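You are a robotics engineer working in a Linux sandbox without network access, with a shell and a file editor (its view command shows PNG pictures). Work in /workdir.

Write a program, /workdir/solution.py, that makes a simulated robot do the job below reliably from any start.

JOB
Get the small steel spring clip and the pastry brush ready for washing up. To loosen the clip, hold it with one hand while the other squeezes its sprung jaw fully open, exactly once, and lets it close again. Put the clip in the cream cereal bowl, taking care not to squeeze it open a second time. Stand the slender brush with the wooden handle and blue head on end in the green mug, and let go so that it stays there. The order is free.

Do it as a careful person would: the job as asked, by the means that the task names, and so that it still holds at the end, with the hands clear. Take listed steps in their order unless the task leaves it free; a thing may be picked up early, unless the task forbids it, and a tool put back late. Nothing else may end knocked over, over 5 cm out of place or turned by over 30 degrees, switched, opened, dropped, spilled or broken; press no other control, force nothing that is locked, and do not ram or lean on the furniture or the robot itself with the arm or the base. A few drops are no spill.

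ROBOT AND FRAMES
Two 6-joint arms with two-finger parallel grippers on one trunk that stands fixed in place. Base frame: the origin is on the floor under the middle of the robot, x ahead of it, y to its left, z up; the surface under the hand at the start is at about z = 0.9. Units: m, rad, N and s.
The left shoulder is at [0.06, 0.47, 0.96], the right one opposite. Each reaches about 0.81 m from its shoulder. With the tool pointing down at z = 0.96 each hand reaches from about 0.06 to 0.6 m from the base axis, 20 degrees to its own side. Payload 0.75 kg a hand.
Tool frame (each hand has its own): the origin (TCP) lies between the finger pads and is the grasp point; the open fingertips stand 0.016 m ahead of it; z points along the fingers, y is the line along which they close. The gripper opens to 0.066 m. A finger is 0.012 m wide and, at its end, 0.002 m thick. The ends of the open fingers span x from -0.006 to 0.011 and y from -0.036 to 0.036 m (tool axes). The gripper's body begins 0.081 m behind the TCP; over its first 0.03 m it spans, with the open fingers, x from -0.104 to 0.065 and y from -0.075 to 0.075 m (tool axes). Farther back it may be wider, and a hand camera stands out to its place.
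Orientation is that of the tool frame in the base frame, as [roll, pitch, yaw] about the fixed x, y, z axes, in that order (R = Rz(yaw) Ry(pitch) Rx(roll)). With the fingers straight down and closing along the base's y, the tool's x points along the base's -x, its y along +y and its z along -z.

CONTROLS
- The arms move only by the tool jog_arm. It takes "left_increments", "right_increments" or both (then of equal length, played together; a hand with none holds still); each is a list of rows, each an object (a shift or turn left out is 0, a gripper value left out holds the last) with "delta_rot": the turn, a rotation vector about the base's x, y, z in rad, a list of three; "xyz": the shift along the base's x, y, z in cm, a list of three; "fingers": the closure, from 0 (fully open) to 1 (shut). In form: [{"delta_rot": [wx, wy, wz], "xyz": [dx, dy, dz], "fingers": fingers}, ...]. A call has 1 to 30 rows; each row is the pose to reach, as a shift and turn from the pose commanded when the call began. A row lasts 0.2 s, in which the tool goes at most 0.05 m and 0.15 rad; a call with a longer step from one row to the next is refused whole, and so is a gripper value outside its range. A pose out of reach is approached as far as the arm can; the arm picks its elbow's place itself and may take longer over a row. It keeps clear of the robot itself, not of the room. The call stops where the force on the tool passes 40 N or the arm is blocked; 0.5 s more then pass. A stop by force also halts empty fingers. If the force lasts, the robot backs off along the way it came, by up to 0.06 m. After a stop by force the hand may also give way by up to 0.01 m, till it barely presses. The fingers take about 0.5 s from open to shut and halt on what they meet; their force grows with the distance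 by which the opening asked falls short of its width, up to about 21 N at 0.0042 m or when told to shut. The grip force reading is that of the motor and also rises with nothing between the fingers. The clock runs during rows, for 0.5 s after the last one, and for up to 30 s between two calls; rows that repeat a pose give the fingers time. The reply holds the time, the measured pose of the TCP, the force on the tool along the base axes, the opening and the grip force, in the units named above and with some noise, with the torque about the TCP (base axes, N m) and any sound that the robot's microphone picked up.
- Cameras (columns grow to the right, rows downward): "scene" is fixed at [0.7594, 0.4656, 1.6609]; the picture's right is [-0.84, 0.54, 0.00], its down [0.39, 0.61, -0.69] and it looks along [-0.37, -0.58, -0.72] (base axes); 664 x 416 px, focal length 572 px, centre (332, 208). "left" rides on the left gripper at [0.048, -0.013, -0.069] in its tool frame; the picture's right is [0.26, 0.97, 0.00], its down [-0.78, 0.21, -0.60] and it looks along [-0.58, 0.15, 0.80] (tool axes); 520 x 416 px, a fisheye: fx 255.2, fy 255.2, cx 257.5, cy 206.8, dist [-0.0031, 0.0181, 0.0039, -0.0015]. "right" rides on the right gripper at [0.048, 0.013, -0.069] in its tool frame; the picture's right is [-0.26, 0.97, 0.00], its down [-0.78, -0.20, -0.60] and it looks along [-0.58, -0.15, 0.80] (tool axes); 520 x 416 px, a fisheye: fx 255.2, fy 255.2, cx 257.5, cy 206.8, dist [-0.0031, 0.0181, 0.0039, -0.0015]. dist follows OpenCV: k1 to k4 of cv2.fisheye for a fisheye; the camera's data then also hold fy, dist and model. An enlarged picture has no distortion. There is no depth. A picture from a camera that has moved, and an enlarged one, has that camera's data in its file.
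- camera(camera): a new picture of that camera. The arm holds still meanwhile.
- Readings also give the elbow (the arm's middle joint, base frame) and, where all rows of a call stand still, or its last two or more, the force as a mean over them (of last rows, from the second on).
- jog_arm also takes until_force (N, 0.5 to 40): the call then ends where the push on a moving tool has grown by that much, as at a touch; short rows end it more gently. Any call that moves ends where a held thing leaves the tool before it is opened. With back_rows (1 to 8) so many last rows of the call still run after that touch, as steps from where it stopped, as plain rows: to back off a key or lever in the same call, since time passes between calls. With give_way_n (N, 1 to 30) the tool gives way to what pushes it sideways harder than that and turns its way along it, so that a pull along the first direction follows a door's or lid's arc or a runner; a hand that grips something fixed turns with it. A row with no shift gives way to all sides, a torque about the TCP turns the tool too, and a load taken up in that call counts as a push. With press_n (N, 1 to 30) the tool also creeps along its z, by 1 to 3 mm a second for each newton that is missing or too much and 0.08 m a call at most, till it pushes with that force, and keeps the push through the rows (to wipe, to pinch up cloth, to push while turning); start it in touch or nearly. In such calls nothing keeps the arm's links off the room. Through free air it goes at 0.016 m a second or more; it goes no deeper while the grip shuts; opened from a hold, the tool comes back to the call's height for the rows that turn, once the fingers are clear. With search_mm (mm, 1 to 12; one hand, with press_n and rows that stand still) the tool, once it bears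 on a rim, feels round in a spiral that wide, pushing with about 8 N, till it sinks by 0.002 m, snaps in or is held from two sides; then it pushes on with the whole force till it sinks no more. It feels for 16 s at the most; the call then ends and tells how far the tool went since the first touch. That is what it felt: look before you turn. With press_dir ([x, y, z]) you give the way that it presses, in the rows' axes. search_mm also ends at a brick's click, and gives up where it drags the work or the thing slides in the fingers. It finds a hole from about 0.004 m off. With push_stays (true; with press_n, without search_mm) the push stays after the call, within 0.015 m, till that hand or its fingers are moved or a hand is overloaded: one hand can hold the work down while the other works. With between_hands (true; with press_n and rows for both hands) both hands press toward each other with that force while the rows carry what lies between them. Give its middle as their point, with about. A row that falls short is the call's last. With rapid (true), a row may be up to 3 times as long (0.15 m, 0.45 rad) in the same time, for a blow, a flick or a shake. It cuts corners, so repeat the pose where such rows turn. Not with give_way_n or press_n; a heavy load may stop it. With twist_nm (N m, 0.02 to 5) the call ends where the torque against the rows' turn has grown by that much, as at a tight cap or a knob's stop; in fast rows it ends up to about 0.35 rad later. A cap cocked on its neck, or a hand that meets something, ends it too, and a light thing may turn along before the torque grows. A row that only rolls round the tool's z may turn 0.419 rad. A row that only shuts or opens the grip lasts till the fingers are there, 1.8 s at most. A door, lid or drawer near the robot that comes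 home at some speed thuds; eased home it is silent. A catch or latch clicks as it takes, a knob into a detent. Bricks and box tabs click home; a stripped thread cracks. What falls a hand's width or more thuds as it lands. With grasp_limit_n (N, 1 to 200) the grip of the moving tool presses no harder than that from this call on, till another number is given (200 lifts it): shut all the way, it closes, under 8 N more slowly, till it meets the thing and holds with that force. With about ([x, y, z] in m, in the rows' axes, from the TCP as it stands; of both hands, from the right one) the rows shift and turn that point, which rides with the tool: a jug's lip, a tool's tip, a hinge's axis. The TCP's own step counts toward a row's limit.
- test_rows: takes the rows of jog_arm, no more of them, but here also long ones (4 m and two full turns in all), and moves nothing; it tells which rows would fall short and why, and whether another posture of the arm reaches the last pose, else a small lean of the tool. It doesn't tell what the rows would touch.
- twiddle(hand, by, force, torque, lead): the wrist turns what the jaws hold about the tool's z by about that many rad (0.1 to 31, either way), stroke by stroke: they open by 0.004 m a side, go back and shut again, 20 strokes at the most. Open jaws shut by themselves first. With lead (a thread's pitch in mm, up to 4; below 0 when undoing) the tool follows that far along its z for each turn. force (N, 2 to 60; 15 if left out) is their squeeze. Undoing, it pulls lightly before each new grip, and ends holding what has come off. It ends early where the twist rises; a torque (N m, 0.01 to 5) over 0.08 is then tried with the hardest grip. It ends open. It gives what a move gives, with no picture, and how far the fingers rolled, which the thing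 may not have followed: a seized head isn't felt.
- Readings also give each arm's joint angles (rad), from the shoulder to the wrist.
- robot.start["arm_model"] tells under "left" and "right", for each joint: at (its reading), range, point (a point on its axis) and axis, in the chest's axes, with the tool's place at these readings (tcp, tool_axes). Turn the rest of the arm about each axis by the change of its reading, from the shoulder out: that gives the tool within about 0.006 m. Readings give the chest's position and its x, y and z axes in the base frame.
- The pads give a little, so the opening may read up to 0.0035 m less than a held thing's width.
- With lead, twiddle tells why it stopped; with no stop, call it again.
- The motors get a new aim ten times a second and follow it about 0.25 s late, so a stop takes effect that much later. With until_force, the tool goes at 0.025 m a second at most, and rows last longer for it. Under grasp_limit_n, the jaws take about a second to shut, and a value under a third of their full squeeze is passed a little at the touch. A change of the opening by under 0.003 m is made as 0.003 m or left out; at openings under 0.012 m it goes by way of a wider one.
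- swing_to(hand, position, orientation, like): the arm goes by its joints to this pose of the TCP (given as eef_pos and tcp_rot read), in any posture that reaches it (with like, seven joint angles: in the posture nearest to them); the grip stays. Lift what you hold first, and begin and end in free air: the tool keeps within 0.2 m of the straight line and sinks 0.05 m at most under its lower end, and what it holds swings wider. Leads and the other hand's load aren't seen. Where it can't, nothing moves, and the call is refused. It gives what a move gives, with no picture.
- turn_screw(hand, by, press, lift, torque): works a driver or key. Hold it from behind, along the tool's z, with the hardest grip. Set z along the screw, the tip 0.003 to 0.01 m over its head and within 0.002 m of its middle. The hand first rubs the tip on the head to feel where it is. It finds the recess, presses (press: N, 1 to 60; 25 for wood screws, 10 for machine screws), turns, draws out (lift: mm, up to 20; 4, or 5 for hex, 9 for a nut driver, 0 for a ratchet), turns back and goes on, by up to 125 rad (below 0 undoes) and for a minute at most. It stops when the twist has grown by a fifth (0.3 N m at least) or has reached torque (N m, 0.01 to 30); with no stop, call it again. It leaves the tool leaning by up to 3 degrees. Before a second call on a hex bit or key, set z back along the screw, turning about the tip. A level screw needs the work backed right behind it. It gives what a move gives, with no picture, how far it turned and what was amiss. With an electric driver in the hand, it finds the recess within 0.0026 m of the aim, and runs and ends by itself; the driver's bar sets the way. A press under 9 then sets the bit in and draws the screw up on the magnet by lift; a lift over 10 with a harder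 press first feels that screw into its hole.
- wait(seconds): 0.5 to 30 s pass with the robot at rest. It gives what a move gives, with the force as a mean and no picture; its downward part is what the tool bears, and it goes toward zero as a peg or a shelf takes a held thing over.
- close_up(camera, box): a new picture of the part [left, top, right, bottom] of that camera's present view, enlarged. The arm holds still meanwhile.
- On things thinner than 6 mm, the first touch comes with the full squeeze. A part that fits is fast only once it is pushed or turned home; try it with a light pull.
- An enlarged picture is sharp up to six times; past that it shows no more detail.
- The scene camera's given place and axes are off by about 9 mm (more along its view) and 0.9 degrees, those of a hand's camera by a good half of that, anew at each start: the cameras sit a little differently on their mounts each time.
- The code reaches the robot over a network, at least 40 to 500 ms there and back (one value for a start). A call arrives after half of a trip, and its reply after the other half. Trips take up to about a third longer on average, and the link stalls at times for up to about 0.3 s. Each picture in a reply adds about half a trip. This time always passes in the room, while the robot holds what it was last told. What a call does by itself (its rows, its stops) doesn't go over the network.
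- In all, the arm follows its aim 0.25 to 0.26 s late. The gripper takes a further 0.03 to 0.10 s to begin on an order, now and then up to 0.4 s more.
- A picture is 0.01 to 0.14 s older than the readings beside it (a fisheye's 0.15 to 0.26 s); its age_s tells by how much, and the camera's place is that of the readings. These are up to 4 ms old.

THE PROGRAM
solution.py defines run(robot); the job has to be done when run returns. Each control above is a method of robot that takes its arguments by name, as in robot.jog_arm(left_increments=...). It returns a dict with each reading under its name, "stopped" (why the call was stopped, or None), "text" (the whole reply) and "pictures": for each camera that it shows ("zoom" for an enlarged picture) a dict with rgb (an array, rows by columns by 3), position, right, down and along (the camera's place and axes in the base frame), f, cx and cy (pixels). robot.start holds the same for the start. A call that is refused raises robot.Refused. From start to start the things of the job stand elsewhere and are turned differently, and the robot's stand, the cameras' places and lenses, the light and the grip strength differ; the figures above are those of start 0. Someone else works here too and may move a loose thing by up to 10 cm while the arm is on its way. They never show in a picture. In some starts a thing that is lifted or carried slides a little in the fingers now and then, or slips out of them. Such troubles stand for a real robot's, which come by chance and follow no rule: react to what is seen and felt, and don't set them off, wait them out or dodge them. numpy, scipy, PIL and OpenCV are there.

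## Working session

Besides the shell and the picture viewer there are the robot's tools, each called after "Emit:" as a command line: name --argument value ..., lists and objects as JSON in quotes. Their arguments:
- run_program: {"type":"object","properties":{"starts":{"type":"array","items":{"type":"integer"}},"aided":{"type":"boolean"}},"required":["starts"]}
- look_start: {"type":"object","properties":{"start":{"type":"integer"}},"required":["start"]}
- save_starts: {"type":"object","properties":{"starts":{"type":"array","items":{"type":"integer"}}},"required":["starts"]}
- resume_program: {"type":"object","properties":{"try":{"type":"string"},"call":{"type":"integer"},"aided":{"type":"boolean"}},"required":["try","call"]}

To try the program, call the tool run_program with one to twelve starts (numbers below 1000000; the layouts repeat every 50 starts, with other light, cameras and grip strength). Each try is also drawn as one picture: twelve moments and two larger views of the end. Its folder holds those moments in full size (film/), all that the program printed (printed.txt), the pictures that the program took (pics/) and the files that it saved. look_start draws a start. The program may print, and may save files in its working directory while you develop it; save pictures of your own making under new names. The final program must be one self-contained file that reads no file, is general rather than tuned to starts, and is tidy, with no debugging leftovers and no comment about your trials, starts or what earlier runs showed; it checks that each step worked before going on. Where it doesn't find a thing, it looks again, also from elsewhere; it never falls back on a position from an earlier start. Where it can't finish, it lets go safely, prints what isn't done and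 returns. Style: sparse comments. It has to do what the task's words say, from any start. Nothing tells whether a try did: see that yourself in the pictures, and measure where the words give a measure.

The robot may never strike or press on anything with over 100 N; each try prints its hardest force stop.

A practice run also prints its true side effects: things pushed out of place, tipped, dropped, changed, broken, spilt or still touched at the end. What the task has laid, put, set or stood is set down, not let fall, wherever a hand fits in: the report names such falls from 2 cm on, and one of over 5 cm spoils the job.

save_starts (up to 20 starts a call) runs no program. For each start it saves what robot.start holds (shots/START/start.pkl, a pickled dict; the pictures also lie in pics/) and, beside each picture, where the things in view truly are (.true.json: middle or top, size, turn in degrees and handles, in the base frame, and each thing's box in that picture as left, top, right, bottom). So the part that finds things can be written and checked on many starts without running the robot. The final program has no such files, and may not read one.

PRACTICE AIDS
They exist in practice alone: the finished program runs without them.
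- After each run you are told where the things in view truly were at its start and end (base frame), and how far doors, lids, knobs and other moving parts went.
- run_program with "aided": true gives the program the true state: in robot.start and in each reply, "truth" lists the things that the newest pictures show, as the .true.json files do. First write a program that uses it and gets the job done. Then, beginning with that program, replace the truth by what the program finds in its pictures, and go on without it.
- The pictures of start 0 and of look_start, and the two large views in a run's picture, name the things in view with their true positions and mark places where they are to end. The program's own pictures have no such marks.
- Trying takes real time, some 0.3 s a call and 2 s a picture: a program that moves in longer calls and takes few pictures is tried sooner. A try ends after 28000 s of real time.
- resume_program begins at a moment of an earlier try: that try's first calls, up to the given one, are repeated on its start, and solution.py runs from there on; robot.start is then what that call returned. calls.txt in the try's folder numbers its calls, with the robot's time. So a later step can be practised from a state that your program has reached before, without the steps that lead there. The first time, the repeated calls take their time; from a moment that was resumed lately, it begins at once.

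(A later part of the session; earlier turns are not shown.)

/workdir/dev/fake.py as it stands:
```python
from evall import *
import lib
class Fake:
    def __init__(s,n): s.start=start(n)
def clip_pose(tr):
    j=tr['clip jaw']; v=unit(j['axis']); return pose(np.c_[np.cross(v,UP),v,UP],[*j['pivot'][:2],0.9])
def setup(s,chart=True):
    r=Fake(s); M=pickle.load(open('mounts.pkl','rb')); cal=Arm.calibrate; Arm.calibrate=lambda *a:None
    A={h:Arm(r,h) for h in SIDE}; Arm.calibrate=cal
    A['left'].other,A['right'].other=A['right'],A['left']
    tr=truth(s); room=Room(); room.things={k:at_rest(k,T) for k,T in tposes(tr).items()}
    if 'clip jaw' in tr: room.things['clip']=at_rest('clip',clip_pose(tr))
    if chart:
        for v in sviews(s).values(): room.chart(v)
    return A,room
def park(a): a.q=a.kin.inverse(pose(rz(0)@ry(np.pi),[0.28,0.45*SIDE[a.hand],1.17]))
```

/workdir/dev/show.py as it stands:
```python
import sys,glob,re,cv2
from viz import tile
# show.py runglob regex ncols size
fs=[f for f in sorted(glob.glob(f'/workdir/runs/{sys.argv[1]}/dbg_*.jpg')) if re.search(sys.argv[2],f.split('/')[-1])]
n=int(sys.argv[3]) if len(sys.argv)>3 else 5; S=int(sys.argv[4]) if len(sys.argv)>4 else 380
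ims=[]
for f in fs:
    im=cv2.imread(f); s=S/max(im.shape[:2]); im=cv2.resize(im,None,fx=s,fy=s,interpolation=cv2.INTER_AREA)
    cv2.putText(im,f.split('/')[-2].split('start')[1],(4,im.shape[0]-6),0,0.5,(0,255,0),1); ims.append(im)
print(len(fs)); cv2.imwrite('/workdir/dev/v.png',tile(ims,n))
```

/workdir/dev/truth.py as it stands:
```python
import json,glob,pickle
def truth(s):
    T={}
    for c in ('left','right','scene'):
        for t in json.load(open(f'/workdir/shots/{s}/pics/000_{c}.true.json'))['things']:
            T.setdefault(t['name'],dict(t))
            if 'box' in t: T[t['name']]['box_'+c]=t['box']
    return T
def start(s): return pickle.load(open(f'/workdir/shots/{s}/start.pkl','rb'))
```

```bash
cd /workdir/dev && cat src/h_plan.py; cat harness.py; cat build.py ed.py
```

```text
# ---------------------------------------------------------------- planning

GAPE = {"clip": 0.030, "brush": 0.040}  # the fingers' opening around each thing
CLIP_MIDDLE = np.array([0.016, 0.0, 0.012])
MUG_FLOOR, OVER_MUG = 0.015, 0.125


def short(value, wanted):
    return max(0.0, wanted - value)


def strain(q):
    """How awkward a posture is."""
    return 0.1 * abs(q[3]) + short(q[4], 0.6) + short(q[2], 0.8) + short(2.8, abs(q[5])) + short(2.0, q[4])


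def bearing(arm, place):
    return heading(place - arm.kin.shoulder)


def hover(arm, T, load=None, spare=0.6):
    """A pose above the crockery with a straight way down to T, or None."""
    parts = placed(T, hand_spheres(0.04) if load is None else np.r_[hand_spheres(0.04), load])
    rise = max(0.02, 0.006 - headroom(parts))
    for slant in (0.0, 0.25, 0.5, 0.75):
        above = shifted(T, rise * (UP - slant * rz(bearing(arm, T[:3, 3]))[:, 0]))
        if arm.kin.inverse(above, spare) is not None and arm.line(T, above, spare, 0.05):
            return above
    return None


def route(room, arm, goal):
    """Joint waypoints that keep above the crockery and clear of the other arm, or None."""
    other = arm.other.spheres(arm.other.q)

    def margins(q):
        parts = arm.spheres(q)
        return np.array([headroom(parts), apart(parts, other), room.clearance(parts), 0.8 - parts[:, 0].max(),
                         parts[-1, 0] - 0.3 if arm.load else 1.0])

    def clear(a, b):
        steps = RANDOM.permutation(np.linspace(a, b, int(np.abs(b - a).max() / 0.08) + 3)[1:])
        return all(arm.kin.allows(q, -0.3) and np.all(margins(q) > needed) for q in steps)

    needed = np.min([[0.025, 0.06, 0.04, 0.0, 0.02], margins(arm.q), margins(goal)], 0) - [0.004, 0.005, 0.004, 0.01, 0.02]
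    if clear(arm.q, goal):
        return [goal]
    for spread in np.linspace(0.05, 1.0, 400):
        shares = np.sort(np.array([[0.25], [0.75]]) + spread * RANDOM.normal(0, 0.4, (2, 6)), 0).clip(0, 1)
        noise = RANDOM.normal([0, -0.3, 0, 0, 0, 0], [0.3, 0.3, 0.4, 0.2, 0.4, 0.1], (2, 6))
        path = [arm.q, *(arm.q + shares * (goal - arm.q) + spread * noise), goal]
        if all(clear(a, b) for a, b in zip(path, path[1:])):
            return path[1:]
    return None


def plan_view(arm, points, distance, dip, swing=0.0, postures=()):
    """A pose whose camera has these points in view, looking down by about dip and across the arm by about swing.
    It leaves room for further postures of the other arm."""
    target, other = points.mean(0), np.concatenate([arm.other.spheres(q) for q in [arm.other.q, *postures]])
    window, aside = arm.window(), 0.5 * bool(arm.load)

    def tool(x):
        sight = arm.mount[:3, :3] @ unit([aside * np.sign(x[4]), -0.35 - 0.3 * aside, 1])
        F = rz(bearing(arm, target) + x[0]) @ ry(np.pi / 2 + x[1]) @ rz(x[2])
        return through(F @ rot(np.arccos(sight[2]) * unit(np.cross(sight, UP))), arm.mount[:3, 3], target - x[3] * F[:, 2])

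    def cost(x):
        T = tool(x)
        q = arm.kin.inverse(T)
        if q is None:
            return np.inf
        parts = arm.spheres(q)
        if headroom(parts) < 0.005 or apart(parts, other) < 0.06:
            return np.inf
        return (3 * (1 - window.sees(apply(inv(T), points)).mean()) + 0.5 * abs(x[0] - swing) + abs(x[1] - dip)
                + 5 * abs(x[3] - distance) + 0.5 * strain(q) + 0.1 * np.abs(q - arm.q).max())

    x, _ = cheapest(cost, [-1.3, max(0.15, dip - 0.7), -3, 0.8 * distance, -1], [1.3, dip + 0.4, 3, 1.8 * distance, 1], 500)
    return None if x is None else tool(x)


def grasp_pose(name, lying, pitch, roll=0.0, yaw=0.0, along=0.0, flipped=False):
    """The fingertips at the counter around a thing, so far along from its grip and pitched toward its jaw or head."""
    away = heading(lying[:3, 0]) + (np.pi if name == "brush" else 0)
    R = rz(away + yaw) @ rx(roll) @ ry(np.pi + pitch) @ rz(np.pi * flipped)
    depth = (grip_height(name, lying) - 0.005 * abs(R[2, 0]) - 0.008 * abs(R[2, 1])) / -R[2, 2]
    return through(R, TIP - [0, 0, depth + 0.002 * (name == "brush")], apply(lying, GRIPS[name] + [along, 0, 0]))


def grasp_cost(room, arm, name, T, spare=1.3):
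    q = arm.kin.inverse(T, spare)
    above = None if q is None else hover(arm, T, spare=spare / 2)
    if above is None:
        return np.inf
    parts = arm.spheres(q, GAPE[name])
    bulky = parts[parts[:, 3] > 0.012]
    clearance = min(room.clearance(parts + np.r_[s * (above - T)[:3, 3], 0], [name]) for s in (0, 0.25, 0.5))
    if clearance < 0.007 * (spare - 1) or np.min(bulky[:, 2] - bulky[:, 3]) < TABLE + 0.022:
        return np.inf
    return 0.5 * strain(q) + 60 * short(clearance, 0.018) + 15 * room.risk(parts)


def plan_clip_grasp(room, arm, makeshift=False):
    """The tool's pose on the hook, leaning away from the lever (or None), and its cost.
    A makeshift grasp only serves to move the clip, and may be on the coil."""
    lying = room.things["clip"]

    def tool(x):
        along = -HOOK[0] * (makeshift and x[3] > 0 and lying[2, 2] > 0.7)
        return grasp_pose("clip", lying, *x[:3], along, makeshift and x[4] > 0)

    def cost(x):
        return grasp_cost(room, arm, "clip", tool(x), spare) + np.abs(x[:3] - [pitch, 0, 0]) @ [1, 2, 2.5]

    pitch, roll, yaw, spare = (0.0, 0.4, 0.35, 0.8) if makeshift else (0.4, 0.25, 0.2, 1.3)
    x, least = cheapest(cost, [-0.6 if makeshift else 0.12, -roll, -yaw, -1, -1], [0.62, roll, yaw, 1, 1])
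    return (None if x is None else tool(x)), least


def plan_drop(room, arm, grip):
    """The pose that holds the clip as low in the bowl as the hand allows, or None, and its cost."""
    bowl, load = room.things["bowl"][:3, 3], placed(grip, BODIES["clip"])
    window, rim, least = arm.window(), bowl + ring(*BOWL[-1], np.arange(40) * np.pi / 20), [np.inf]

    def tool(x):
        R = rz(bearing(arm, bowl)) @ rx(x[0]) @ ry(np.pi - x[1]) @ rz(x[2])
        return through(R, apply(grip, CLIP_MIDDLE), bowl + x[3:])

    def cost(x):
        T = tool(x)
        q = arm.kin.inverse(T)
        if q is None:
            return np.inf
        parts, clip, upward = arm.spheres(q, 0.026), placed(T, load), (T @ grip)[2]
        value = (100 * x[5] + 20 * np.hypot(x[3], x[4]) + 0.4 * strain(q) + 8 * room.risk(parts)
                 + 2 * short(max(abs(upward[1]), upward[2]), 0.3)  # so that it lies down instead of standing on its lever
                 + 300 * short(0.062, np.linalg.norm(clip[:, :2] - bowl[:2], axis=1).max())
                 + 600 * short(room.clearance(clip, ["clip"]), 0.004) + 600 * short(room.clearance(parts, ["clip"]), 0.007))
        if value < least[0]:
            above = hover(arm, T, load, 0.4)
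            if above is None or min(room.clearance(np.r_[parts, clip] + np.r_[s * (above - T)[:3, 3], 0], ["clip"])
                                    - 0.001 - 0.01 * s for s in (0, 0.15, 0.3, 0.5)) < 0:
                return np.inf
            value += 3 * short(window.sees(apply(inv(above), rim)).mean(), 0.5)
            least[0] = min(least[0], value)
        return value

    found = []
    for _ in range(3):
        least[0] = np.inf
        found.append(cheapest(cost, [-0.7, -0.4, -3.1, -0.035, -0.035, 0.014], [0.7, 1.35, 3.1, 0.035, 0.035, 0.062],
                              500, 500))
    x, value = min(found, key=lambda f: f[1])
    return (None if x is None else tool(x)), value


def pinch(share, side, slack=0.0):
    """The squeezing hand in the clip's frame, one pad on the lever's tip and one under the stem, and its opening."""
    slope = np.radians(8.5 + 24 * (1 - share))
    across, along = np.array([-np.sin(slope), 0, np.cos(slope)]), np.array([np.cos(slope), 0, np.sin(slope)])
    stem, tip = np.array([0.036, -0.001, 0.0093]), ry(share * JAW_TRAVEL) @ (CLIP_LEVER[3] - COIL) + COIL
    width = (tip - stem) @ across + WIRE
    y, z = side * across, np.cos(0.26) * np.array([0, side, 0]) + np.sin(0.26) * along
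    middle = stem - 0.0087 * along + (width / 2 + slack) * across
    return through(np.c_[np.cross(y, z), y, z], TIP - [0, 0, 0.014], middle), width


def pinch_room(grip, side):
    """The distance that the squeezing hand keeps from the holding one."""
    holding = placed(inv(grip), hand_spheres(0.012))
    return min(apart(holding, placed(T, hand_spheres(round(width + extra, 3))))
               for (T, width), extra in ((pinch(0, side), 0.014), (pinch(0.5, side), 0), (pinch(1, side), 0)))


def plan_meeting(room, holder):
    """Where to hold the clip for the other hand, and the side that hand comes from; or None."""
    squeezer, found = holder.other, []

    def clip(x):
        R = rz(bearing(holder, x[3:]) + x[0]) @ ry(np.pi - x[1]) @ rz(x[2])
        return pose(R @ holder.grip[:3, :3], x[3:])

    for side in (1, -1):
        if pinch_room(holder.grip, side) < 0.002:
            continue
        pinches = [pinch(0, side)[0] @ pose(p=[0, 0, -0.08]), pinch(0, side)[0], pinch(1, side)[0]]

        def cost(x):
            C = clip(x)
            held = holder.kin.inverse(C @ inv(holder.grip))
            qs = [None] if held is None else [squeezer.kin.inverse(C @ T, 3) for T in pinches]
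            if any(q is None for q in qs) or np.ptp(qs, axis=0).max() > 1.0:
                return np.inf
            if min(headroom(holder.spheres(held)), *[headroom(squeezer.spheres(q, 0.06)) - 0.01 for q in qs]) < 0:
                return np.inf
            return (0.5 * strain(held) + max(map(strain, qs)) + 2 * short(2.5, np.abs(qs)[:, 5].max()) + 4 * x[5]
                    + 8 * short(room.read(room.space, x[3:]), 0.1) + 0.05 * np.abs(held - holder.q).max())

        x, value = cheapest(cost, [-1.5, -0.5, -3.1, 0.3, -0.2, 1.02], [1.5, 1.5, 3.1, 0.45, 0.2, 1.2], 1500, 300)
        if x is not None:
            found.append((value, clip(x), side))
    return min(found, key=lambda f: f[0])[1:] if found else None


def plan_lay(room, arm, takers):
    """A pose that lays the load on bare counter, where one of these arms can take it well; or None."""
    name, body = arm.load, BODIES[arm.load]
    rest = at_rest(name, pose(ry(np.pi)) @ arm.grip)

    def lying(x):
        return through(rz(x[2]) @ rest[:3, :3], GRIPS[name], np.r_[x[:2], arm.floor + grip_height(name, rest)])

    def tool(x):
        T = lying(x) @ inv(arm.grip)
        T = pose(rot(x[3] * np.cross(UP, T[:3, 2])) @ T[:3, :3], T[:3, 3])
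        parts = placed(T, np.r_[hand_spheres(GAPE[name]), placed(arm.grip, body)])
        return shifted(T, short(np.min(parts[:, 2] - parts[:, 3]), arm.floor - 0.003) * UP)

    def cost(x):
        T = lying(x)
        value = (40 * short(room.read(room.space, placed(T, body)).min(), 0.05) + 3 * x[3]
                 + 60 * short(room.clearance(placed(T, body)), 0.05) + grasp_cost(room, arm, name, tool(x)))
        if takers and value < np.inf:
            value += min(grasp_cost(room, taker, name, grasp_pose(name, T, 0.4)) for taker in takers)
        return value

    x, _ = cheapest(cost, [0.3, -0.4, -np.pi, 0], [0.5, 0.4, np.pi, 1], 900, 400)
    return None if x is None else tool(x)


def stand_pose(room, arm, grip, swing, lean, height):
    """The tool's pose with the brush's end on the mug's axis and its handle leaning away from the hand."""
    mug = room.things["mug"][:3, 3]
    down = grip[:3, 0]
    ahead = unit(UP - down[2] * down)
    R = rz(bearing(arm, mug) + swing) @ ry(lean) @ np.array([ahead, np.cross(-down, ahead), -down])
    return through(R, grip[:3, 3], mug + height * UP)


def stand_cost(room, arm, grip, swing, lean):
    low = stand_pose(room, arm, grip, swing, lean, MUG_FLOOR)
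    high, back = shifted(low, (OVER_MUG - MUG_FLOOR) * UP), low @ pose(p=[0, 0, -0.07])
    qs = [arm.kin.inverse(T, 1.6) for T in (low, high, back)]
    if any(q is None for q in qs) or np.ptp(qs, axis=0).max() > 1.2:
        return np.inf
    parts = arm.spheres(qs[0], 0.045)
    clearance = room.clearance(parts, ["brush"])
    if clearance < 0.004 or np.min(parts[:, 2] - parts[:, 3]) < TABLE + 0.02:
        return np.inf
    return max(map(strain, qs)) + 60 * short(clearance, 0.025) + 25 * room.risk(parts) + 0.1 * abs(swing) - lean


def plan_stand(room, arm, grip):
    """The swing and lean with which to stand the brush in the mug, or None."""
    return cheapest(lambda x: stand_cost(room, arm, grip, *x), [-1.4, 0.08], [1.4, 0.24], 150, 60)[0]


def plan_brush_grasp(room, arm, makeshift=False):
    """The tool's pose on the handle, or None, and the cost of that grasp and of standing the brush with it."""
    lying = room.things["brush"]

    def tool(x):
        return grasp_pose("brush", lying, *x[:4], x[4] > 0)

    def cost(x):
        value = grasp_cost(room, arm, "brush", tool(x)) + np.abs(x[:4] - liked) @ [0.7, 3, 4, 15] + 0.4 * (x[4] > 0)
        return value if makeshift or value == np.inf else value + stand_cost(room, arm, inv(tool(x)) @ lying, x[5], 0.2)

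    liked, along = ([0.2, 0, 0, 0.03], [-0.035, 0.065]) if makeshift else ([0.4, 0, 0, 0], [-0.008, 0.008])
    x, least = cheapest(cost, [-0.5, -0.2, -0.1, along[0], -1, -1.4], [0.6, 0.2, 0.1, along[1], 1, 1.4], 700, 300)
    return (None if x is None else tool(x)), least

# ===== development harness
import pickle as _pk, time as _tm, traceback as _tb
_LOG=[]; _NOTES=[]; _T=[0.0]
def note(*a):
    with np.printoptions(precision=3,suppress=True,linewidth=200): print('[%d %.0fs]'%(len(_LOG),_T[0]),*[round(float(x),4) if isinstance(x,(float,np.floating)) else x for x in a])
def shot(tag,view,lines=(),text=''):
    im=(255*(view.rgb[:,:,::-1]/255.)**0.7).astype(np.uint8).copy()
    e=cv2.morphologyEx((view.free>0.5).astype(np.uint8),cv2.MORPH_GRADIENT,np.ones((2,2)))>0; im[e]=(160,90,0)
    for L in lines: cv2.polylines(im,[np.clip(view.project(np.array(L))*16,-1e6,1e6).astype(np.int32)],False,(0,0,255),1,cv2.LINE_AA,4)
    cv2.putText(im,'%d %s %s'%(len(_LOG),tag,text),(4,20),0,0.65,(0,255,255),2); _NOTES.append(0)
    cv2.imwrite('dbg_%03d_%03d_%s.jpg'%(len(_NOTES),len(_LOG),tag),im)
def clipshot(tag,view,T,score,opened=0.0):
    shot(tag,view,[] if T is None else [apply(T,CLIP_BODY),apply(T,(CLIP_LEVER-COIL)@ry(opened).T+COIL)],'%.2f'%score)
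def solidshot(tag,view,found):
    L=[]; txt=''
    for n,(T,sc) in found.items():
        txt+='%s %.2f '%(n[:2],sc)
        if T is not None: L+=[[p-1.5*a/view.scale(p),p+1.5*a/view.scale(p)] for p in apply(T,SOLIDS[n].outline(apply(inv(T),view.camera[:3,3]))[0]) for a in view.camera[:3,:2].T]
    shot(tag,view,L,txt)
def brush_truth():
    b,m=TRUE('oil brush'),TRUE('used mug')
    if b and m:
        c=np.array(m['centre'])-0.018*rz(np.radians(m['yaw']))[:,0]; c[2]=0.9
        return 'TRUE tip',1e3*(b['centre']+0.103*unit(np.array(b['centre'])-b['handles'][0])-c),b['tilt'],b['foot_top_z']
def TRUE(name):
    for n,k,r in _LOG[::-1]+[(0,0,_START[0])]:
        for t in r.get('truth') or []:
            if t['name']==name: return t
_START=[None]
class _Proxy:
    def __init__(s,r): s._r=r; s.start=r.start; s.Refused=r.Refused; _START[0]=r.start
    def __getattr__(s,n):
        def f(**k):
            r=getattr(s._r,n)(**k); _T[0]=r.get('time',_T[0])
            _LOG.append((n,k,{a:({c:{x:(y if x!='rgb' else cv2.imencode('.png',y)[1]) for x,y in p.items()} for c,p in b.items()} if a=='pictures' else b) for a,b in r.items()}))
            if r.get('stopped'): note('STOPPED',r['stopped'])
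            for a in r:
                if 'sound' in a or 'heard' in a: note('SOUND',a,r[a])
            return r
        return f
_run=run
def run(robot):
    t0=_tm.process_time()
    try: _run(_Proxy(robot))
    except Exception: _tb.print_exc(file=__import__('sys').stdout)
    _pk.dump((robot.start,_LOG),open('log.pkl','wb')); note('cpu',_tm.process_time()-t0)
_print=print; _out=[]
def print(*a,**k):
    open('notes.txt','a').write(' '.join(map(str,a))+'\n')
    if not str(a[0]).startswith('['): _print(*a)
import glob,sys
src=''.join(open(f).read() for f in sorted(glob.glob('/workdir/dev/src/*.py')))
if len(sys.argv)>1 and sys.argv[1]=='final':
    src=''.join(l for l in src.splitlines(True) if not l.rstrip().endswith('#D'))
else: src+=''.join(open('/workdir/dev/'+f).read() for f in sys.argv[1:])+open('/workdir/dev/harness.py').read()
compile(src,'solution.py','exec'); open('/workdir/solution.py','w').write(src); print(len(src.splitlines()),'lines')
def sub(f,a,b):
    f='/workdir/dev/'+(f if '/' in f or f=='harness.py' else 'src/'+f)
    s=open(f).read(); assert s.count(a)==1,(f,a,s.count(a)); open(f,'w').write(s.replace(a,b))
def block(f,a,b,new):
    f='/workdir/dev/src/'+f; s=open(f).read(); assert s.count(a)==1,(f,a,s.count(a)); i=s.index(a); j=len(s) if b is None else s.index(b,i+1); open(f,'w').write(s[:i]+new+s[j:])
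```

View /workdir/dev/v.png

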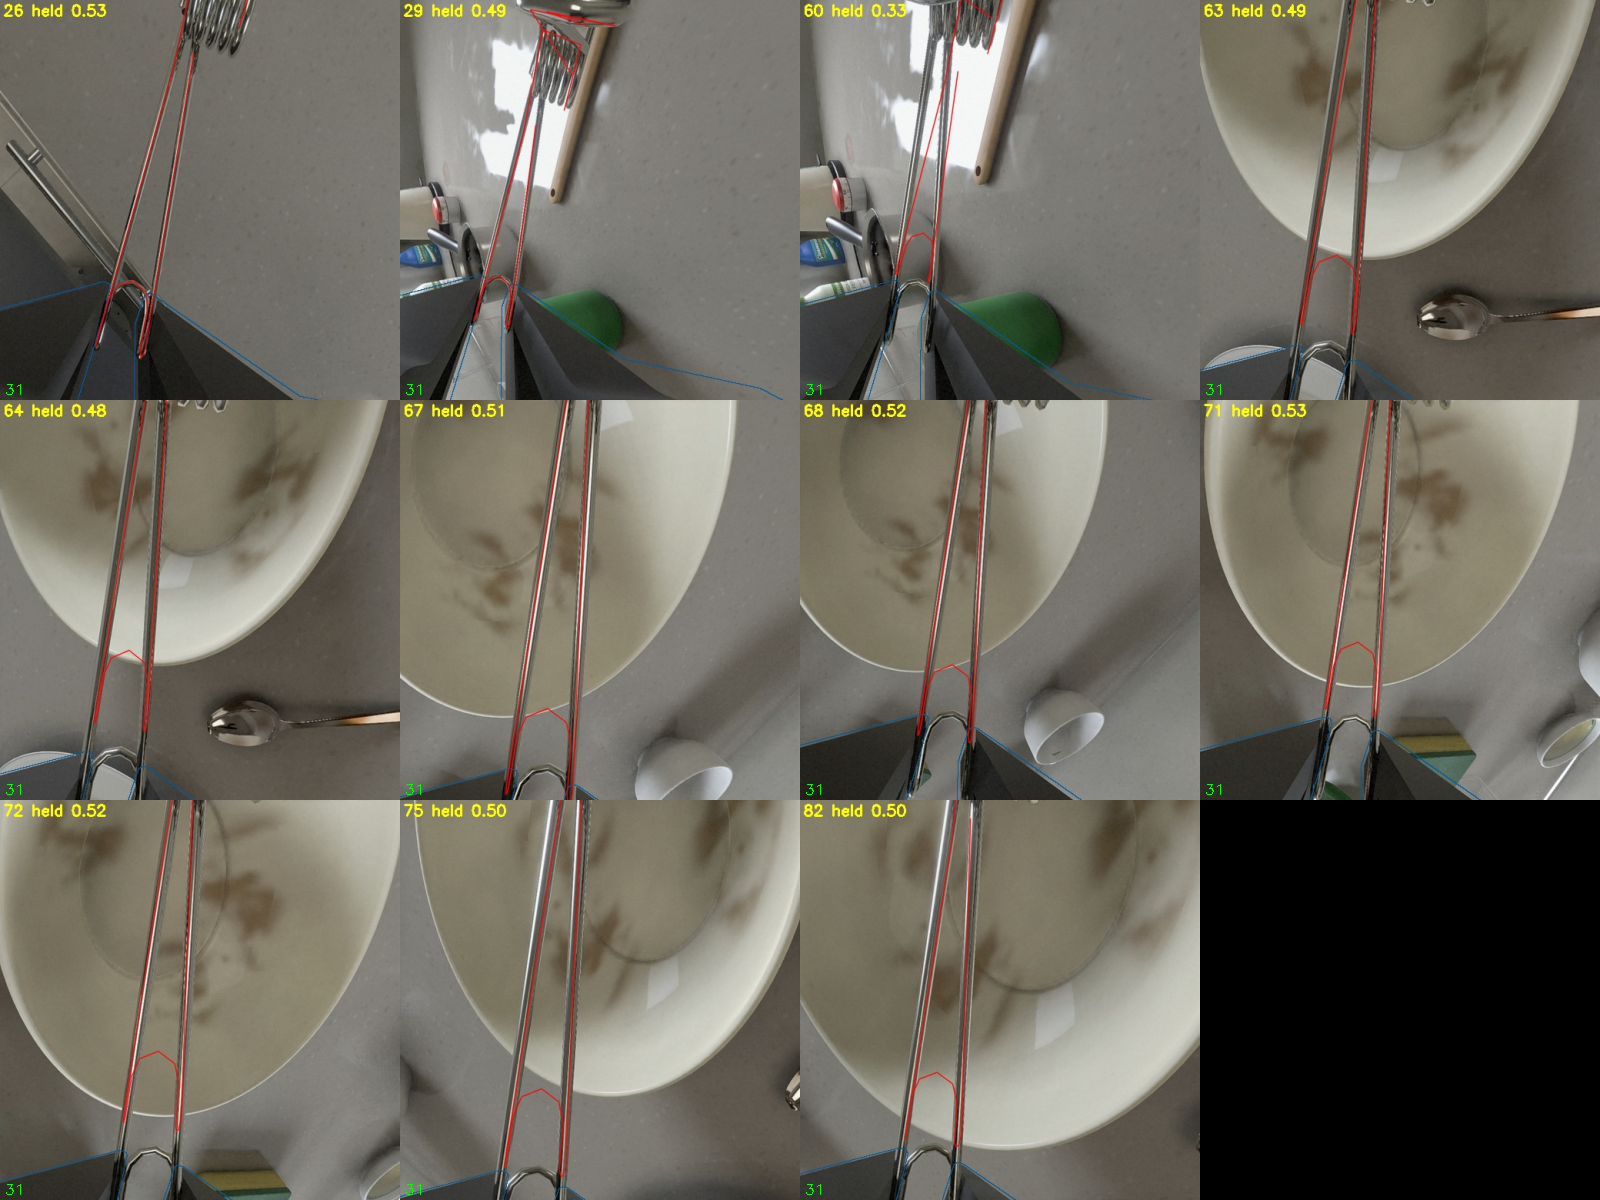

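```bash
cd /workdir/dev && cat lib.py fc.py viz.py; grep -h " grip " /workdir/runs/01[34]_*/notes.txt | sed 's/array//g; s/  */ /g; s/\(\.[0-9]\{2\}\)[0-9]*/\1/g' | head -150
```

```text
import glob,pickle,sys,time
for _f in sorted(glob.glob('/workdir/dev/src/*.py')): exec(compile(open(_f).read(),_f,'exec'))
from viz import crop,gam,tile
from truth import truth,start
np.set_printoptions(precision=2,suppress=True,linewidth=170)
def load(run):
    st,log=pickle.load(open(glob.glob(f'/workdir/runs/{run}/log.pkl')[-1],'rb')); return st,log
def pic(r):
    p=dict(list(r['pictures'].values())[0]); p['rgb']=cv2.imdecode(p['rgb'],-1); return p
def joints(run,h):
    st,log=load(run); K=Kinematics(st['arm_model'][h],np.array(st['chest position'])); Q=lambda r:np.array(r[h+'_joint angles'])[[0,1,3,4,5,6]]
    cmd=K.forward(Q(st)); out=[]
    for i,(n,k,r) in enumerate(log):
        if h+'_increments' in k:
            x=k[h+'_increments'][-1]; cmd=pose(rot(x['delta_rot'])@cmd[:3,:3],cmd[:3,3]+np.array(x['xyz'])/100)
            if r['stopped']: cmd=K.forward(Q(r))
            out.append((i+1,r['time'],len(k[h+'_increments']),K.inverse(cmd,-0.3),Q(r),r))
    return out
def views(run):
    vs,tr=pickle.load(open(f'/workdir/runs/{run}/views.pkl','rb')); out=[]
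    for tag,d in vs:
        v=View.__new__(View); v.__dict__.update(d); v._slopes=None; v._tints=None; out.append((tag,v))
    return out,tr
def draw(v,lines,pts=(),col=(0,0,255),im=None):
    im=gam(v.rgb[:,:,::-1]).copy() if im is None else im
    for L in lines: cv2.polylines(im,[np.clip(v.project(np.array(L))*16,-1e6,1e6).astype(np.int32)],False,col,1,cv2.LINE_AA,4)
    if len(pts):
        for p in np.clip(v.project(np.array(pts)),-1e4,1e4): cv2.circle(im,(int(p[0]*16),int(p[1]*16)),14,col,-1,cv2.LINE_AA,4)
    return im
def clipdraw(v,T,txt='',opened=0):
    im=draw(v,[] if T is None else [apply(T,CLIP_BODY),apply(T,(CLIP_LEVER-COIL)@ry(opened).T+COIL),apply(T,COIL+COIL_TURNS[:30])]); cv2.putText(im,txt,(5,25),0,0.8,(0,255,255),2); return im
_MM={}
def logview(run,c,skew=(0,0,0)):
    st,log=load(run); n,k,r=log[c-1]; h=k['camera']; v=View(pic(r))
    if h!='scene':
        if (run,h) not in _MM: _MM[run,h]=fit_mount(View(st['pictures'][h]),h,0.0659)[0]
        w=[x[2][h+'_gripper_width'] for x in [(0,0,st)]+log[:c] if h+'_gripper_width' in x[2]][-1]
        t=v.camera@inv(MOUNT[h]); v.tool=pose(rot(np.radians(skew))@t[:3,:3],t[:3,3]); v.camera=v.tool@_MM[run,h]; hide_fingers(v,v.tool,w)
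    return v,{t['name']:t for t in r.get('truth') or []}
from fake import *
import re,os
ims=[];R=[];K=[]
for d in sorted(glob.glob('/workdir/runs/'+sys.argv[1])):
    run=d.split('/')[-1]; st,log=load(run); lib.load=lambda r,x=(st,log):x
    notes=open(d+'/notes.txt').read()
    fs=sorted(glob.glob(d+'/dbg_*.jpg')); prev=''
    for f in fs:
        tag=f.split('_')[-1][:-4]; c=int(f.split('_')[-2]); fresh=tag=='sight' and prev=='solids'; prev=tag
        if not (tag in('spot','inbowl') or fresh) or log[c-1][0]!='close_up': continue
        h=log[c-1][1]['camera']; skew=(0,0,0)
        for l in notes.splitlines():
            m=re.match(r'\[(\d+) .*survey \(\S+ (\S+),.*\} \[(.*)\]',l)
            if m and int(m[1])<c and (float(m[2])<0)==(h=='right'): skew=[float(x) for x in m[3].split()]
        v,tr=logview(run,c,skew)
        T,sc=find_clip(v,TABLE+0.012*(tag=='inbowl'))
        t=tr.get('wire hanging clip'); vis=0;ok=False
        if t:
            vis=1 if v.sees(ring(0.03,0,np.arange(6))+t['centre']).all() or h!='scene' else 0.5
            if T is not None: ok=bool(np.linalg.norm(apply(v.grounded(T) if tag=='spot' else T,CLIP_MIDDLE)-t['centre'])<0.055)
        if T is not None and sc>0.24: K.append((run,c,tag,ok,sc,T,dict(v.__dict__,_slopes=None,_tints=None)))
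        R.append((run,c,tag,h,vis,ok,round(sc,2)))
        if (vis==1 and (not ok or sc<0.38)) or (not ok and sc>0.27): print(R[-1]); ims.append(clipdraw(v,T,'%s %d %.2f'%(run[9:],c,sc)))
pickle.dump(K,open('fc.pkl','wb'))
for tag in ('spot','sight','inbowl'):
    print(tag,'true',sorted(float(r[-1]) for r in R if r[2]==tag and r[4]==1),'\n false',sorted(float(r[-1]) for r in R if r[2]==tag and not r[5]))
if ims: cv2.imwrite('v.png',tile([cv2.resize(i,None,fx=420/max(i.shape),fy=420/max(i.shape),interpolation=cv2.INTER_AREA) for i in ims[:24]],4))
import cv2,numpy as np
def crop(im,box,s,grid=20):
    x0,y0,x1,y1=box
    M=np.array([[s,0,-x0*s],[0,s,-y0*s]],float)
    o=cv2.warpAffine(im,M,(int((x1-x0)*s),int((y1-y0)*s)),flags=cv2.INTER_CUBIC)
    if grid:
        for x in range((x0//grid+1)*grid,x1,grid):
            X=int((x-x0)*s); cv2.line(o,(X,0),(X,8),(0,255,255),1); cv2.putText(o,str(x),(X-12,20),0,0.4,(0,255,255),1)
            for y in range((y0//grid+1)*grid,y1,grid): cv2.circle(o,(X,int((y-y0)*s)),1,(0,255,255),-1)
        for y in range((y0//grid+1)*grid,y1,grid):
            Y=int((y-y0)*s); cv2.putText(o,str(y),(2,Y+4),0,0.4,(0,255,255),1)
    return o
def gam(im,g=0.7): return (255*(im/255.)**g).astype(np.uint8)
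def tile(ims,n,size=None):
    if size: ims=[cv2.resize(i,size,interpolation=cv2.INTER_AREA) for i in ims]
    h=max(i.shape[0] for i in ims); w=max(i.shape[1] for i in ims)
    ims=[cv2.copyMakeBorder(i,0,h-i.shape[0],0,w-i.shape[1],cv2.BORDER_CONSTANT) for i in ims]
    while len(ims)%n: ims.append(np.zeros_like(ims[0]))
    return np.vstack([np.hstack(ims[i:i+n]) for i in range(0,len(ims),n)])
[28 56s] grip 0.59 0.01 [ 3.77 -0.22 5.72] [ 2.00 -23.35 0.16]
[30 65s] grip 0.53 0.01 [ 4.78 -0.34 5.29] [ 3.66 -23.22 0.98 ]
[58 122s] grip 0.52 0.01 [ 3.12 -1.11 8.09] [ 4.32 -23.01 1.47]
[61 135s] grip 0.54 0.01 [ 4.36 -0.82 6.10] [ 4.02 -24.98 1.34]
[68 147s] grip 0.56 0.01 [ 4.59 -0.79 5.84] [ 4.01 -25.57 1.29 ]
[52 115s] grip 0.32 0.01 [-50.81 0. 34.57] [ 4.02 28.41 -1.49 ]
[77 185s] grip 0.56 0.01 [ 3.71 -0.55 4.08] [ 2.37 -23.67 1.21]
[80 200s] grip 0.57 0.01 [2.82 0.01 4.66 ] [ 2.82 -23.15 1.41]
[111 271s] grip 0.57 0.01 [2.74 0.34 5.66] [ 2.24 -20.53 1.25]
[114 282s] grip 0.51 0.01 [ 2.32 -0.08 4.49] [ 2.77 -19.36 1.37]
[119 291s] grip 0.55 0.01 [ 2.38 -0.12 4.11] [ 2.61 -19.18 1.40]
[29 63s] grip 0.39 0.01 [-54.94 1.38 15.50] [ 0.13 7.69 -1.12]
[54 130s] grip 0.54 0.01 [ 2.12 -0.26 5.43] [ 0.65 -23.28 0.74]
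[56 143s] grip 0.51 0.01 [ 2.17 -0.45 3.46] [ -2.01 -25.90 0.84]
[84 208s] grip 0.55 0.01 [ 2.34 -0.36 4.55] [ -3.21 -26.41 0.82]
[87 221s] grip 0.54 0.01 [ 1.43 -0. 4.60] [ -2.65 -24.79 0.56]
[92 231s] grip 0.54 0.01 [1.97 0.07 4.74] [ -2.18 -25.34 0.8 ]
[25 55s] grip 0.41 0.01 [-48.60 3.85 38.51 ] [ 0.98 24.13 -3.93]
[51 124s] grip 0.57 0.01 [ 2.85 -0.29 4.12 ] [ 0.82 -23.88 0.29]
[53 136s] grip 0.51 0.01 [-1.22 -0.06 3.07] [ 2.51 -24.36 1.84]
[81 195s] grip 0.51 0.01 [-1.23 -0.08 2.94] [ 3.21 -23.83 2.18]
[85 211s] grip 0.51 0.01 [-1.32 -0.19 2.54] [ 2.95 -23.74 1.99]
[90 222s] grip 0.54 0.01 [-1.38 -0.44 1.98] [ 2.13 -23.59 1.85]
[27 54s] grip 0.47 0.01 [ 9.60 -0.78 -0.51] [ 0.97 -23.02 1.10]
[30 68s] grip 0.47 0.01 [ 7.53 -1.17 -3.84] [ 0.57 -18.75 -0.23]
[62 134s] grip 0.48 0.01 [ 8.25 -1.45 -4.81] [ 2.85 -21.91 -1.54]
[65 145s] grip 0.55 0.01 [4.86 0.48 2.28 ] [ 1.47 -18.90 -4.17]
[66 145s] grip 0.54 0.01 [ 6.65 0.24 -1.15] [ -0.80 -20.43 -5.57]
[70 164s] grip 0.48 0.01 [ 8.09 -0.66 -3.17] [ -2.43 -23.17 -5.83]
[76 174s] grip 0.51 0.01 [10.80 -0.62 -4.90] [ -8.09 -35.88 -8.15]
[78 180s] grip 0.49 0.01 [10.39 -0.61 -5.25 ] [ -8.54 -34.43 -8.17]
[81 191s] grip 0.49 0.01 [ 9.99 -0.32 -4.37] [ -8.53 -33.03 -10.31]
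[85 199s] grip 0.53 0.01 [10.02 -0.39 -5.19] [ -8.22 -33.30 -11.09]
[28 57s] grip 0.53 0.01 [1.82 0.11 7.99 ] [ 9.00 -5.34 1.66]
[30 65s] grip 0.53 0.01 [1.54 0.29 7.77] [ 6.55 -3.27 1.93]
[61 129s] grip 0.56 0.01 [0.62 0.59 8.89] [2.10 4.39 2.14]
[64 140s] grip 0.51 0.01 [-0.35 0.36 11.77] [0.27 3.64 1.85]
[65 140s] grip 0.52 0.01 [0.41 0.61 9.96] [-0.48 4.16 1.83]
[68 152s] grip 0.51 0.01 [ 0.60 0.46 10.97] [-0.73 4.28 1.82]
[74 163s] grip 0.51 0.01 [ 0.71 0.44 11.07] [-0.97 4.68 1.86]
[25 51s] grip 0.52 0.01 [-55.18 3.16 22.52] [-4.56 13.16 -3.2 ]
[51 114s] grip 0.55 0.01 [2.41 0.31 5.34] [ 1.08 -23.32 1.08]
[53 123s] grip 0.57 0.01 [2.24 0.29 3.58] [ 1.20 -23.53 1.06]
[85 187s] grip 0.57 0.01 [2.00 0.32 3.87] [ 0.01 -23.77 0.69]
[88 196s] grip 0.57 0.01 [2.29 0.27 4.71] [ 0.46 -23.87 0.87]
[93 206s] grip 0.57 0.01 [ 2.24 -0.01 4.70] [ 1.54 -23.89 1.33]
[24 52s] grip 0.63 0.01 [-1.05 0.63 3.82 ] [ -0.09 -18.73 -0.12]
[26 62s] grip 0.58 0.01 [-1.01 0.49 3.77] [ -0.16 -16.19 -0.23]
[57 129s] grip 0.57 0.01 [-0.69 0.40 3.76] [ -0.84 -15.49 -0.29 ]
[61 145s] grip 0.58 0.01 [0.29 0.40 3.95] [ -1.59 -19.85 0.03 ]
[70 163s] grip 0.59 0.01 [-0.91 0.49 4.86] [ -1.57 -18.33 0.01]
[74 185s] grip 0.60 0.01 [-0.77 0.30 5.08] [ -0.57 -18.86 0.49]
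[78 194s] grip 0.61 0.01 [-0.57 0.14 4.49] [ 0.73 -20.74 1.20]
[30 60s] grip 0.45 0.01 [10.49 7.09 24.96 ] [-7.04 6.61 0.51 ]
[32 68s] grip 0.45 0.01 [ 6.80 5.71 18.32 ] [-7.26 2.33 1.11]
[62 126s] grip 0.47 0.01 [ 6.50 5.66 18.65] [-7.19 0.92 0.73]
[65 137s] grip 0.54 0.01 [5.57 0.78 0.97] [ -4.35 -11.55 3.78]
[66 137s] grip 0.51 0.01 [3.49 0.84 1.62] [-1.63 -8.96 3.67]
[70 153s] grip 0.54 0.01 [3.06 0.23 1.29 ] [ 1.03 -5.57 3.42]
[74 159s] grip 0.58 0.01 [3.56 0.41 3.36] [ 4.19 -3.59 3.51]
[26 60s] grip 0.57 0.01 [3.72 0.09 5.10] [ -0.31 -19.63 -0.04]
[28 70s] grip 0.54 0.01 [3.72 0.03 6.66] [ -0.36 -20.97 0.25]
[56 133s] grip 0.53 0.01 [3.91 0.00 7.24] [ -0.69 -22.86 0.77]
[59 142s] grip 0.61 0.01 [3.7 0.24 6.12] [ -0.78 -21.49 0.42]
[66 155s] grip 0.57 0.01 [3.90 0.28 7.06] [ -1.19 -20.99 0.27]
[27 54s] grip 0.50 0.01 [ 2.77 -0.09 5.20] [ 0.29 -24.73 0.51]
[30 68s] grip 0.52 0.01 [ 3.78 -0.25 3.69] [ -2.02 -26.64 0.10]
[58 121s] grip 0.50 0.01 [ 3.29 -0.36 4.68] [ -4.02 -25.21 -0.98 ]
[61 132s] grip 0.54 0.01 [ 3.40 -0.51 1.92] [ -3.59 -21.17 -1.43]
[62 132s] grip 0.52 0.01 [ 3.10 -0.44 2.50] [ -3.81 -18.84 -1.77]
[65 146s] grip 0.46 0.01 [ 3.27 -0.55 2.90] [ -3.43 -17.90 -1.72]
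[70 155s] grip 0.50 0.01 [ 2.96 -0.47 3.64] [ -3.36 -17.73 -1.62]
[26 50s] grip 0.54 0.01 [ 4.75 -0.52 4.33 ] [ 2.03 -23.48 1.99]
[28 58s] grip 0.54 0.01 [ 4.43 -0.54 4.44] [ 2.69 -23.40 2.55]
[57 113s] grip 0.53 0.01 [ 4.12 -0.62 4.04] [ 3.02 -21.84 2.22]
[61 127s] grip 0.50 0.01 [3.38 0.29 5.96] [ 1.58 -20.5 1.1 ]
[67 137s] grip 0.50 0.01 [ 4.76 -0.81 2.55] [ 2.76 -21.27 1.63]
[25 59s] grip 0.58 0.01 [ 4.26 -0.12 4.82] [ 0.23 -24.08 0.64]
[28 71s] grip 0.47 0.01 [ 4.01 -0.40 2.8 ] [ -0.60 -24.65 0.85]
[57 134s] grip 0.47 0.01 [ 3.33 -0.26 3.33] [ -0.83 -21.22 0.16]
[61 150s] grip 0.56 0.01 [3.45 0.39 5.86] [ -1.62 -23.62 -0.52]
[67 161s] grip 0.56 0.01 [3.70 0.19 3.98] [ -2.72 -25.36 -0.97]
[26 52s] grip 0.51 0.01 [2.97 0.42 6.26] [ -0.39 -21.43 -0.05]
[29 65s] grip 0.53 0.01 [ 4.27 -0.18 5.46] [ 0.36 -24.77 1.73]
[58 120s] grip 0.49 0.01 [ 5.12 -0.27 4.63] [ 0.31 -25.37 2.62]
[61 133s] grip 0.51 0.01 [ 5.65 0.09 -0.14] [ 3.45 -28.38 4.65]
[66 141s] grip 0.51 0.01 [5.82 0.43 0.4 ] [ 3.57 -29.85 4.86]
[26 60s] grip 0.60 0.01 [ 4.18 -0.16 4.84] [ 1.61 -24.96 0.80]
[28 68s] grip 0.58 0.01 [ 4.23 -0.34 4.58] [ 2.03 -25.42 1.29]
[57 129s] grip 0.58 0.01 [ 4.49 -0.43 4.55] [ 2.75 -27.11 2.12 ]
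[61 142s] grip 0.53 0.01 [4.19 0.39 4.96] [ -1.33 -35.17 -0.04]
[62 142s] grip 0.56 0.01 [4.19 0.26 5.31] [ -1.40 -35.19 0.03]
[66 158s] grip 0.53 0.01 [ 5.06 -0.13 4.60] [ -0.77 -37.98 0.57]
[73 171s] grip 0.56 0.01 [ 5.17 -0.13 3.27] [ -0.34 -39.23 0.92]
[24 48s] grip 0.49 0.01 [ 3.59 0.51 10.08] [ -2.84 -32.85 0.31]
[26 56s] grip 0.51 0.01 [ 4.33 -0.24 5.28] [ 2.27 -22.40 0.17]
[54 115s] grip 0.50 0.01 [ 4.53 -0.06 5.32] [ 3.37 -21.42 1.32]
[57 124s] grip 0.49 0.01 [4.12 0.26 6.04] [ 2.12 -20.96 1.26]
[62 132s] grip 0.51 0.01 [3.90 0.41 6.66] [ 0.26 -20.52 0.79]
[26 57s] grip 0.53 0.01 [ 6.85 -0.08 -2.25] [ -1.69 -14.66 0.79]
[29 71s] grip 0.49 0.01 [ 5.97 -0.05 0.05 ] [ -1.79 -18.38 0.23]
[60 129s] grip 0.33 0.01 [12.31 -1.16 26.73] [ -4.32 -17.04 -0.65]
[63 140s] grip 0.48 0.01 [18.06 -1.58 20.12] [ -3.20 -16.28 -3.37]
[64 140s] grip 0.47 0.01 [18.61 -1.39 24.28] [ -1.83 -12.15 -4.74]
[67 155s] grip 0.50 0.01 [13.89 -1.65 7.80] [ -1.25 -15.65 -5.35]
[68 155s] grip 0.51 0.01 [14.01 -1.71 7.61] [ -1.18 -17.08 -5.68]
[71 166s] grip 0.53 0.01 [17.18 -2.14 15.90] [ -0.82 -16.41 -5.82]
[72 166s] grip 0.51 0.01 [19.52 -2.55 19.69] [ -0.46 -17.62 -5.77]
[75 180s] grip 0.49 0.01 [15.39 -1.40 17.00] [ 0.01 -16.68 -5.63]
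[82 192s] grip 0.49 0.01 [15.58 -1.43 19.74 ] [ 0.76 -19.84 -5.35]
[24 52s] grip 0.60 0.01 [2.51 0.06 4.26] [-0.76 -6.79 -0.14]
[26 61s] grip 0.56 0.01 [2.50 0.01 4.60] [-0.74 -6.87 -0.19]
[57 124s] grip 0.53 0.01 [ 3.10 -0.25 4.68] [ -5.19 -13.98 -1.94]
[60 135s] grip 0.52 0.01 [ 3.18 -0.57 4.67] [ -5.32 -14.01 -1.64]
[64 142s] grip 0.57 0.01 [ 2.93 -0.40 3.72 ] [ -5.40 -13.99 -1.62]
[27 64s] grip 0.46 0.01 [ 4.82 3.19 11.05] [-13.63 -3.81 1.29]
[29 74s] grip 0.42 0.01 [ 5.19 3.29 10.81] [-12.16 -1.70 0.65]
[58 141s] grip 0.39 0.01 [ 5.35 4.07 13.88] [-11.51 -0.89 0.61 ]
[61 151s] grip 0.40 0.01 [ 4.65 3.46 11.37] [-12.05 -2.25 0.86]
[66 161s] grip 0.43 0.01 [3.87 2.58 7.46] [-12.12 -2.50 0.96]
[42 80s] grip 0.54 0.01 [4.09 0.28 5.28] [ -1.94 -24.03 -0.53 ]
[44 89s] grip 0.53 0.01 [ 3.86 -0.18 4.86] [ -2.33 -24.24 -0.39]
[73 147s] grip 0.54 0.01 [ 4.19 -0.02 5.35] [ -2.56 -25.90 -0.10]
[76 155s] grip 0.54 0.01 [3.52 0.46 5.58 ] [ -3.15 -27.17 -0.65]
[80 162s] grip 0.54 0.01 [3.80 0.34 6.96] [ -1.59 -29.31 -0.01 ]
```

```bash
cd /workdir/dev && for r in 013_start43 014_start11 014_start6; do echo $r; grep -h " grip " /workdir/runs/$r/notes.txt | sed 's/array//g; s/  */ /g; s/\(\.[0-9]\{2\}\)[0-9]*/\1/g'; done; ls /workdir/runs | grep 013; grep -l "10.80" /workdir/runs/013*/notes.txt;  python show.py '014_start[16]*' 'held' 7 230
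```

```text
013_start43
[25 51s] grip 0.52 0.01 [-55.18 3.16 22.52] [-4.56 13.16 -3.2 ]
[51 114s] grip 0.55 0.01 [2.41 0.31 5.34] [ 1.08 -23.32 1.08]
[53 123s] grip 0.57 0.01 [2.24 0.29 3.58] [ 1.20 -23.53 1.06]
[85 187s] grip 0.57 0.01 [2.00 0.32 3.87] [ 0.01 -23.77 0.69]
[88 196s] grip 0.57 0.01 [2.29 0.27 4.71] [ 0.46 -23.87 0.87]
[93 206s] grip 0.57 0.01 [ 2.24 -0.01 4.70] [ 1.54 -23.89 1.33]
014_start11
[30 60s] grip 0.45 0.01 [10.49 7.09 24.96 ] [-7.04 6.61 0.51 ]
[32 68s] grip 0.45 0.01 [ 6.80 5.71 18.32 ] [-7.26 2.33 1.11]
[62 126s] grip 0.47 0.01 [ 6.50 5.66 18.65] [-7.19 0.92 0.73]
[65 137s] grip 0.54 0.01 [5.57 0.78 0.97] [ -4.35 -11.55 3.78]
[66 137s] grip 0.51 0.01 [3.49 0.84 1.62] [-1.63 -8.96 3.67]
[70 153s] grip 0.54 0.01 [3.06 0.23 1.29 ] [ 1.03 -5.57 3.42]
[74 159s] grip 0.58 0.01 [3.56 0.41 3.36] [ 4.19 -3.59 3.51]
014_start6
[27 64s] grip 0.46 0.01 [ 4.82 3.19 11.05] [-13.63 -3.81 1.29]
[29 74s] grip 0.42 0.01 [ 5.19 3.29 10.81] [-12.16 -1.70 0.65]
[58 141s] grip 0.39 0.01 [ 5.35 4.07 13.88] [-11.51 -0.89 0.61 ]
[61 151s] grip 0.40 0.01 [ 4.65 3.46 11.37] [-12.05 -2.25 0.86]
[66 161s] grip 0.43 0.01 [3.87 2.58 7.46] [-12.12 -2.50 0.96]
013_start14
013_start15
013_start26
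013_start27
013_start31
013_start32
013_start43
013_start47
/workdir/runs/013_start31/notes.txt
34
```

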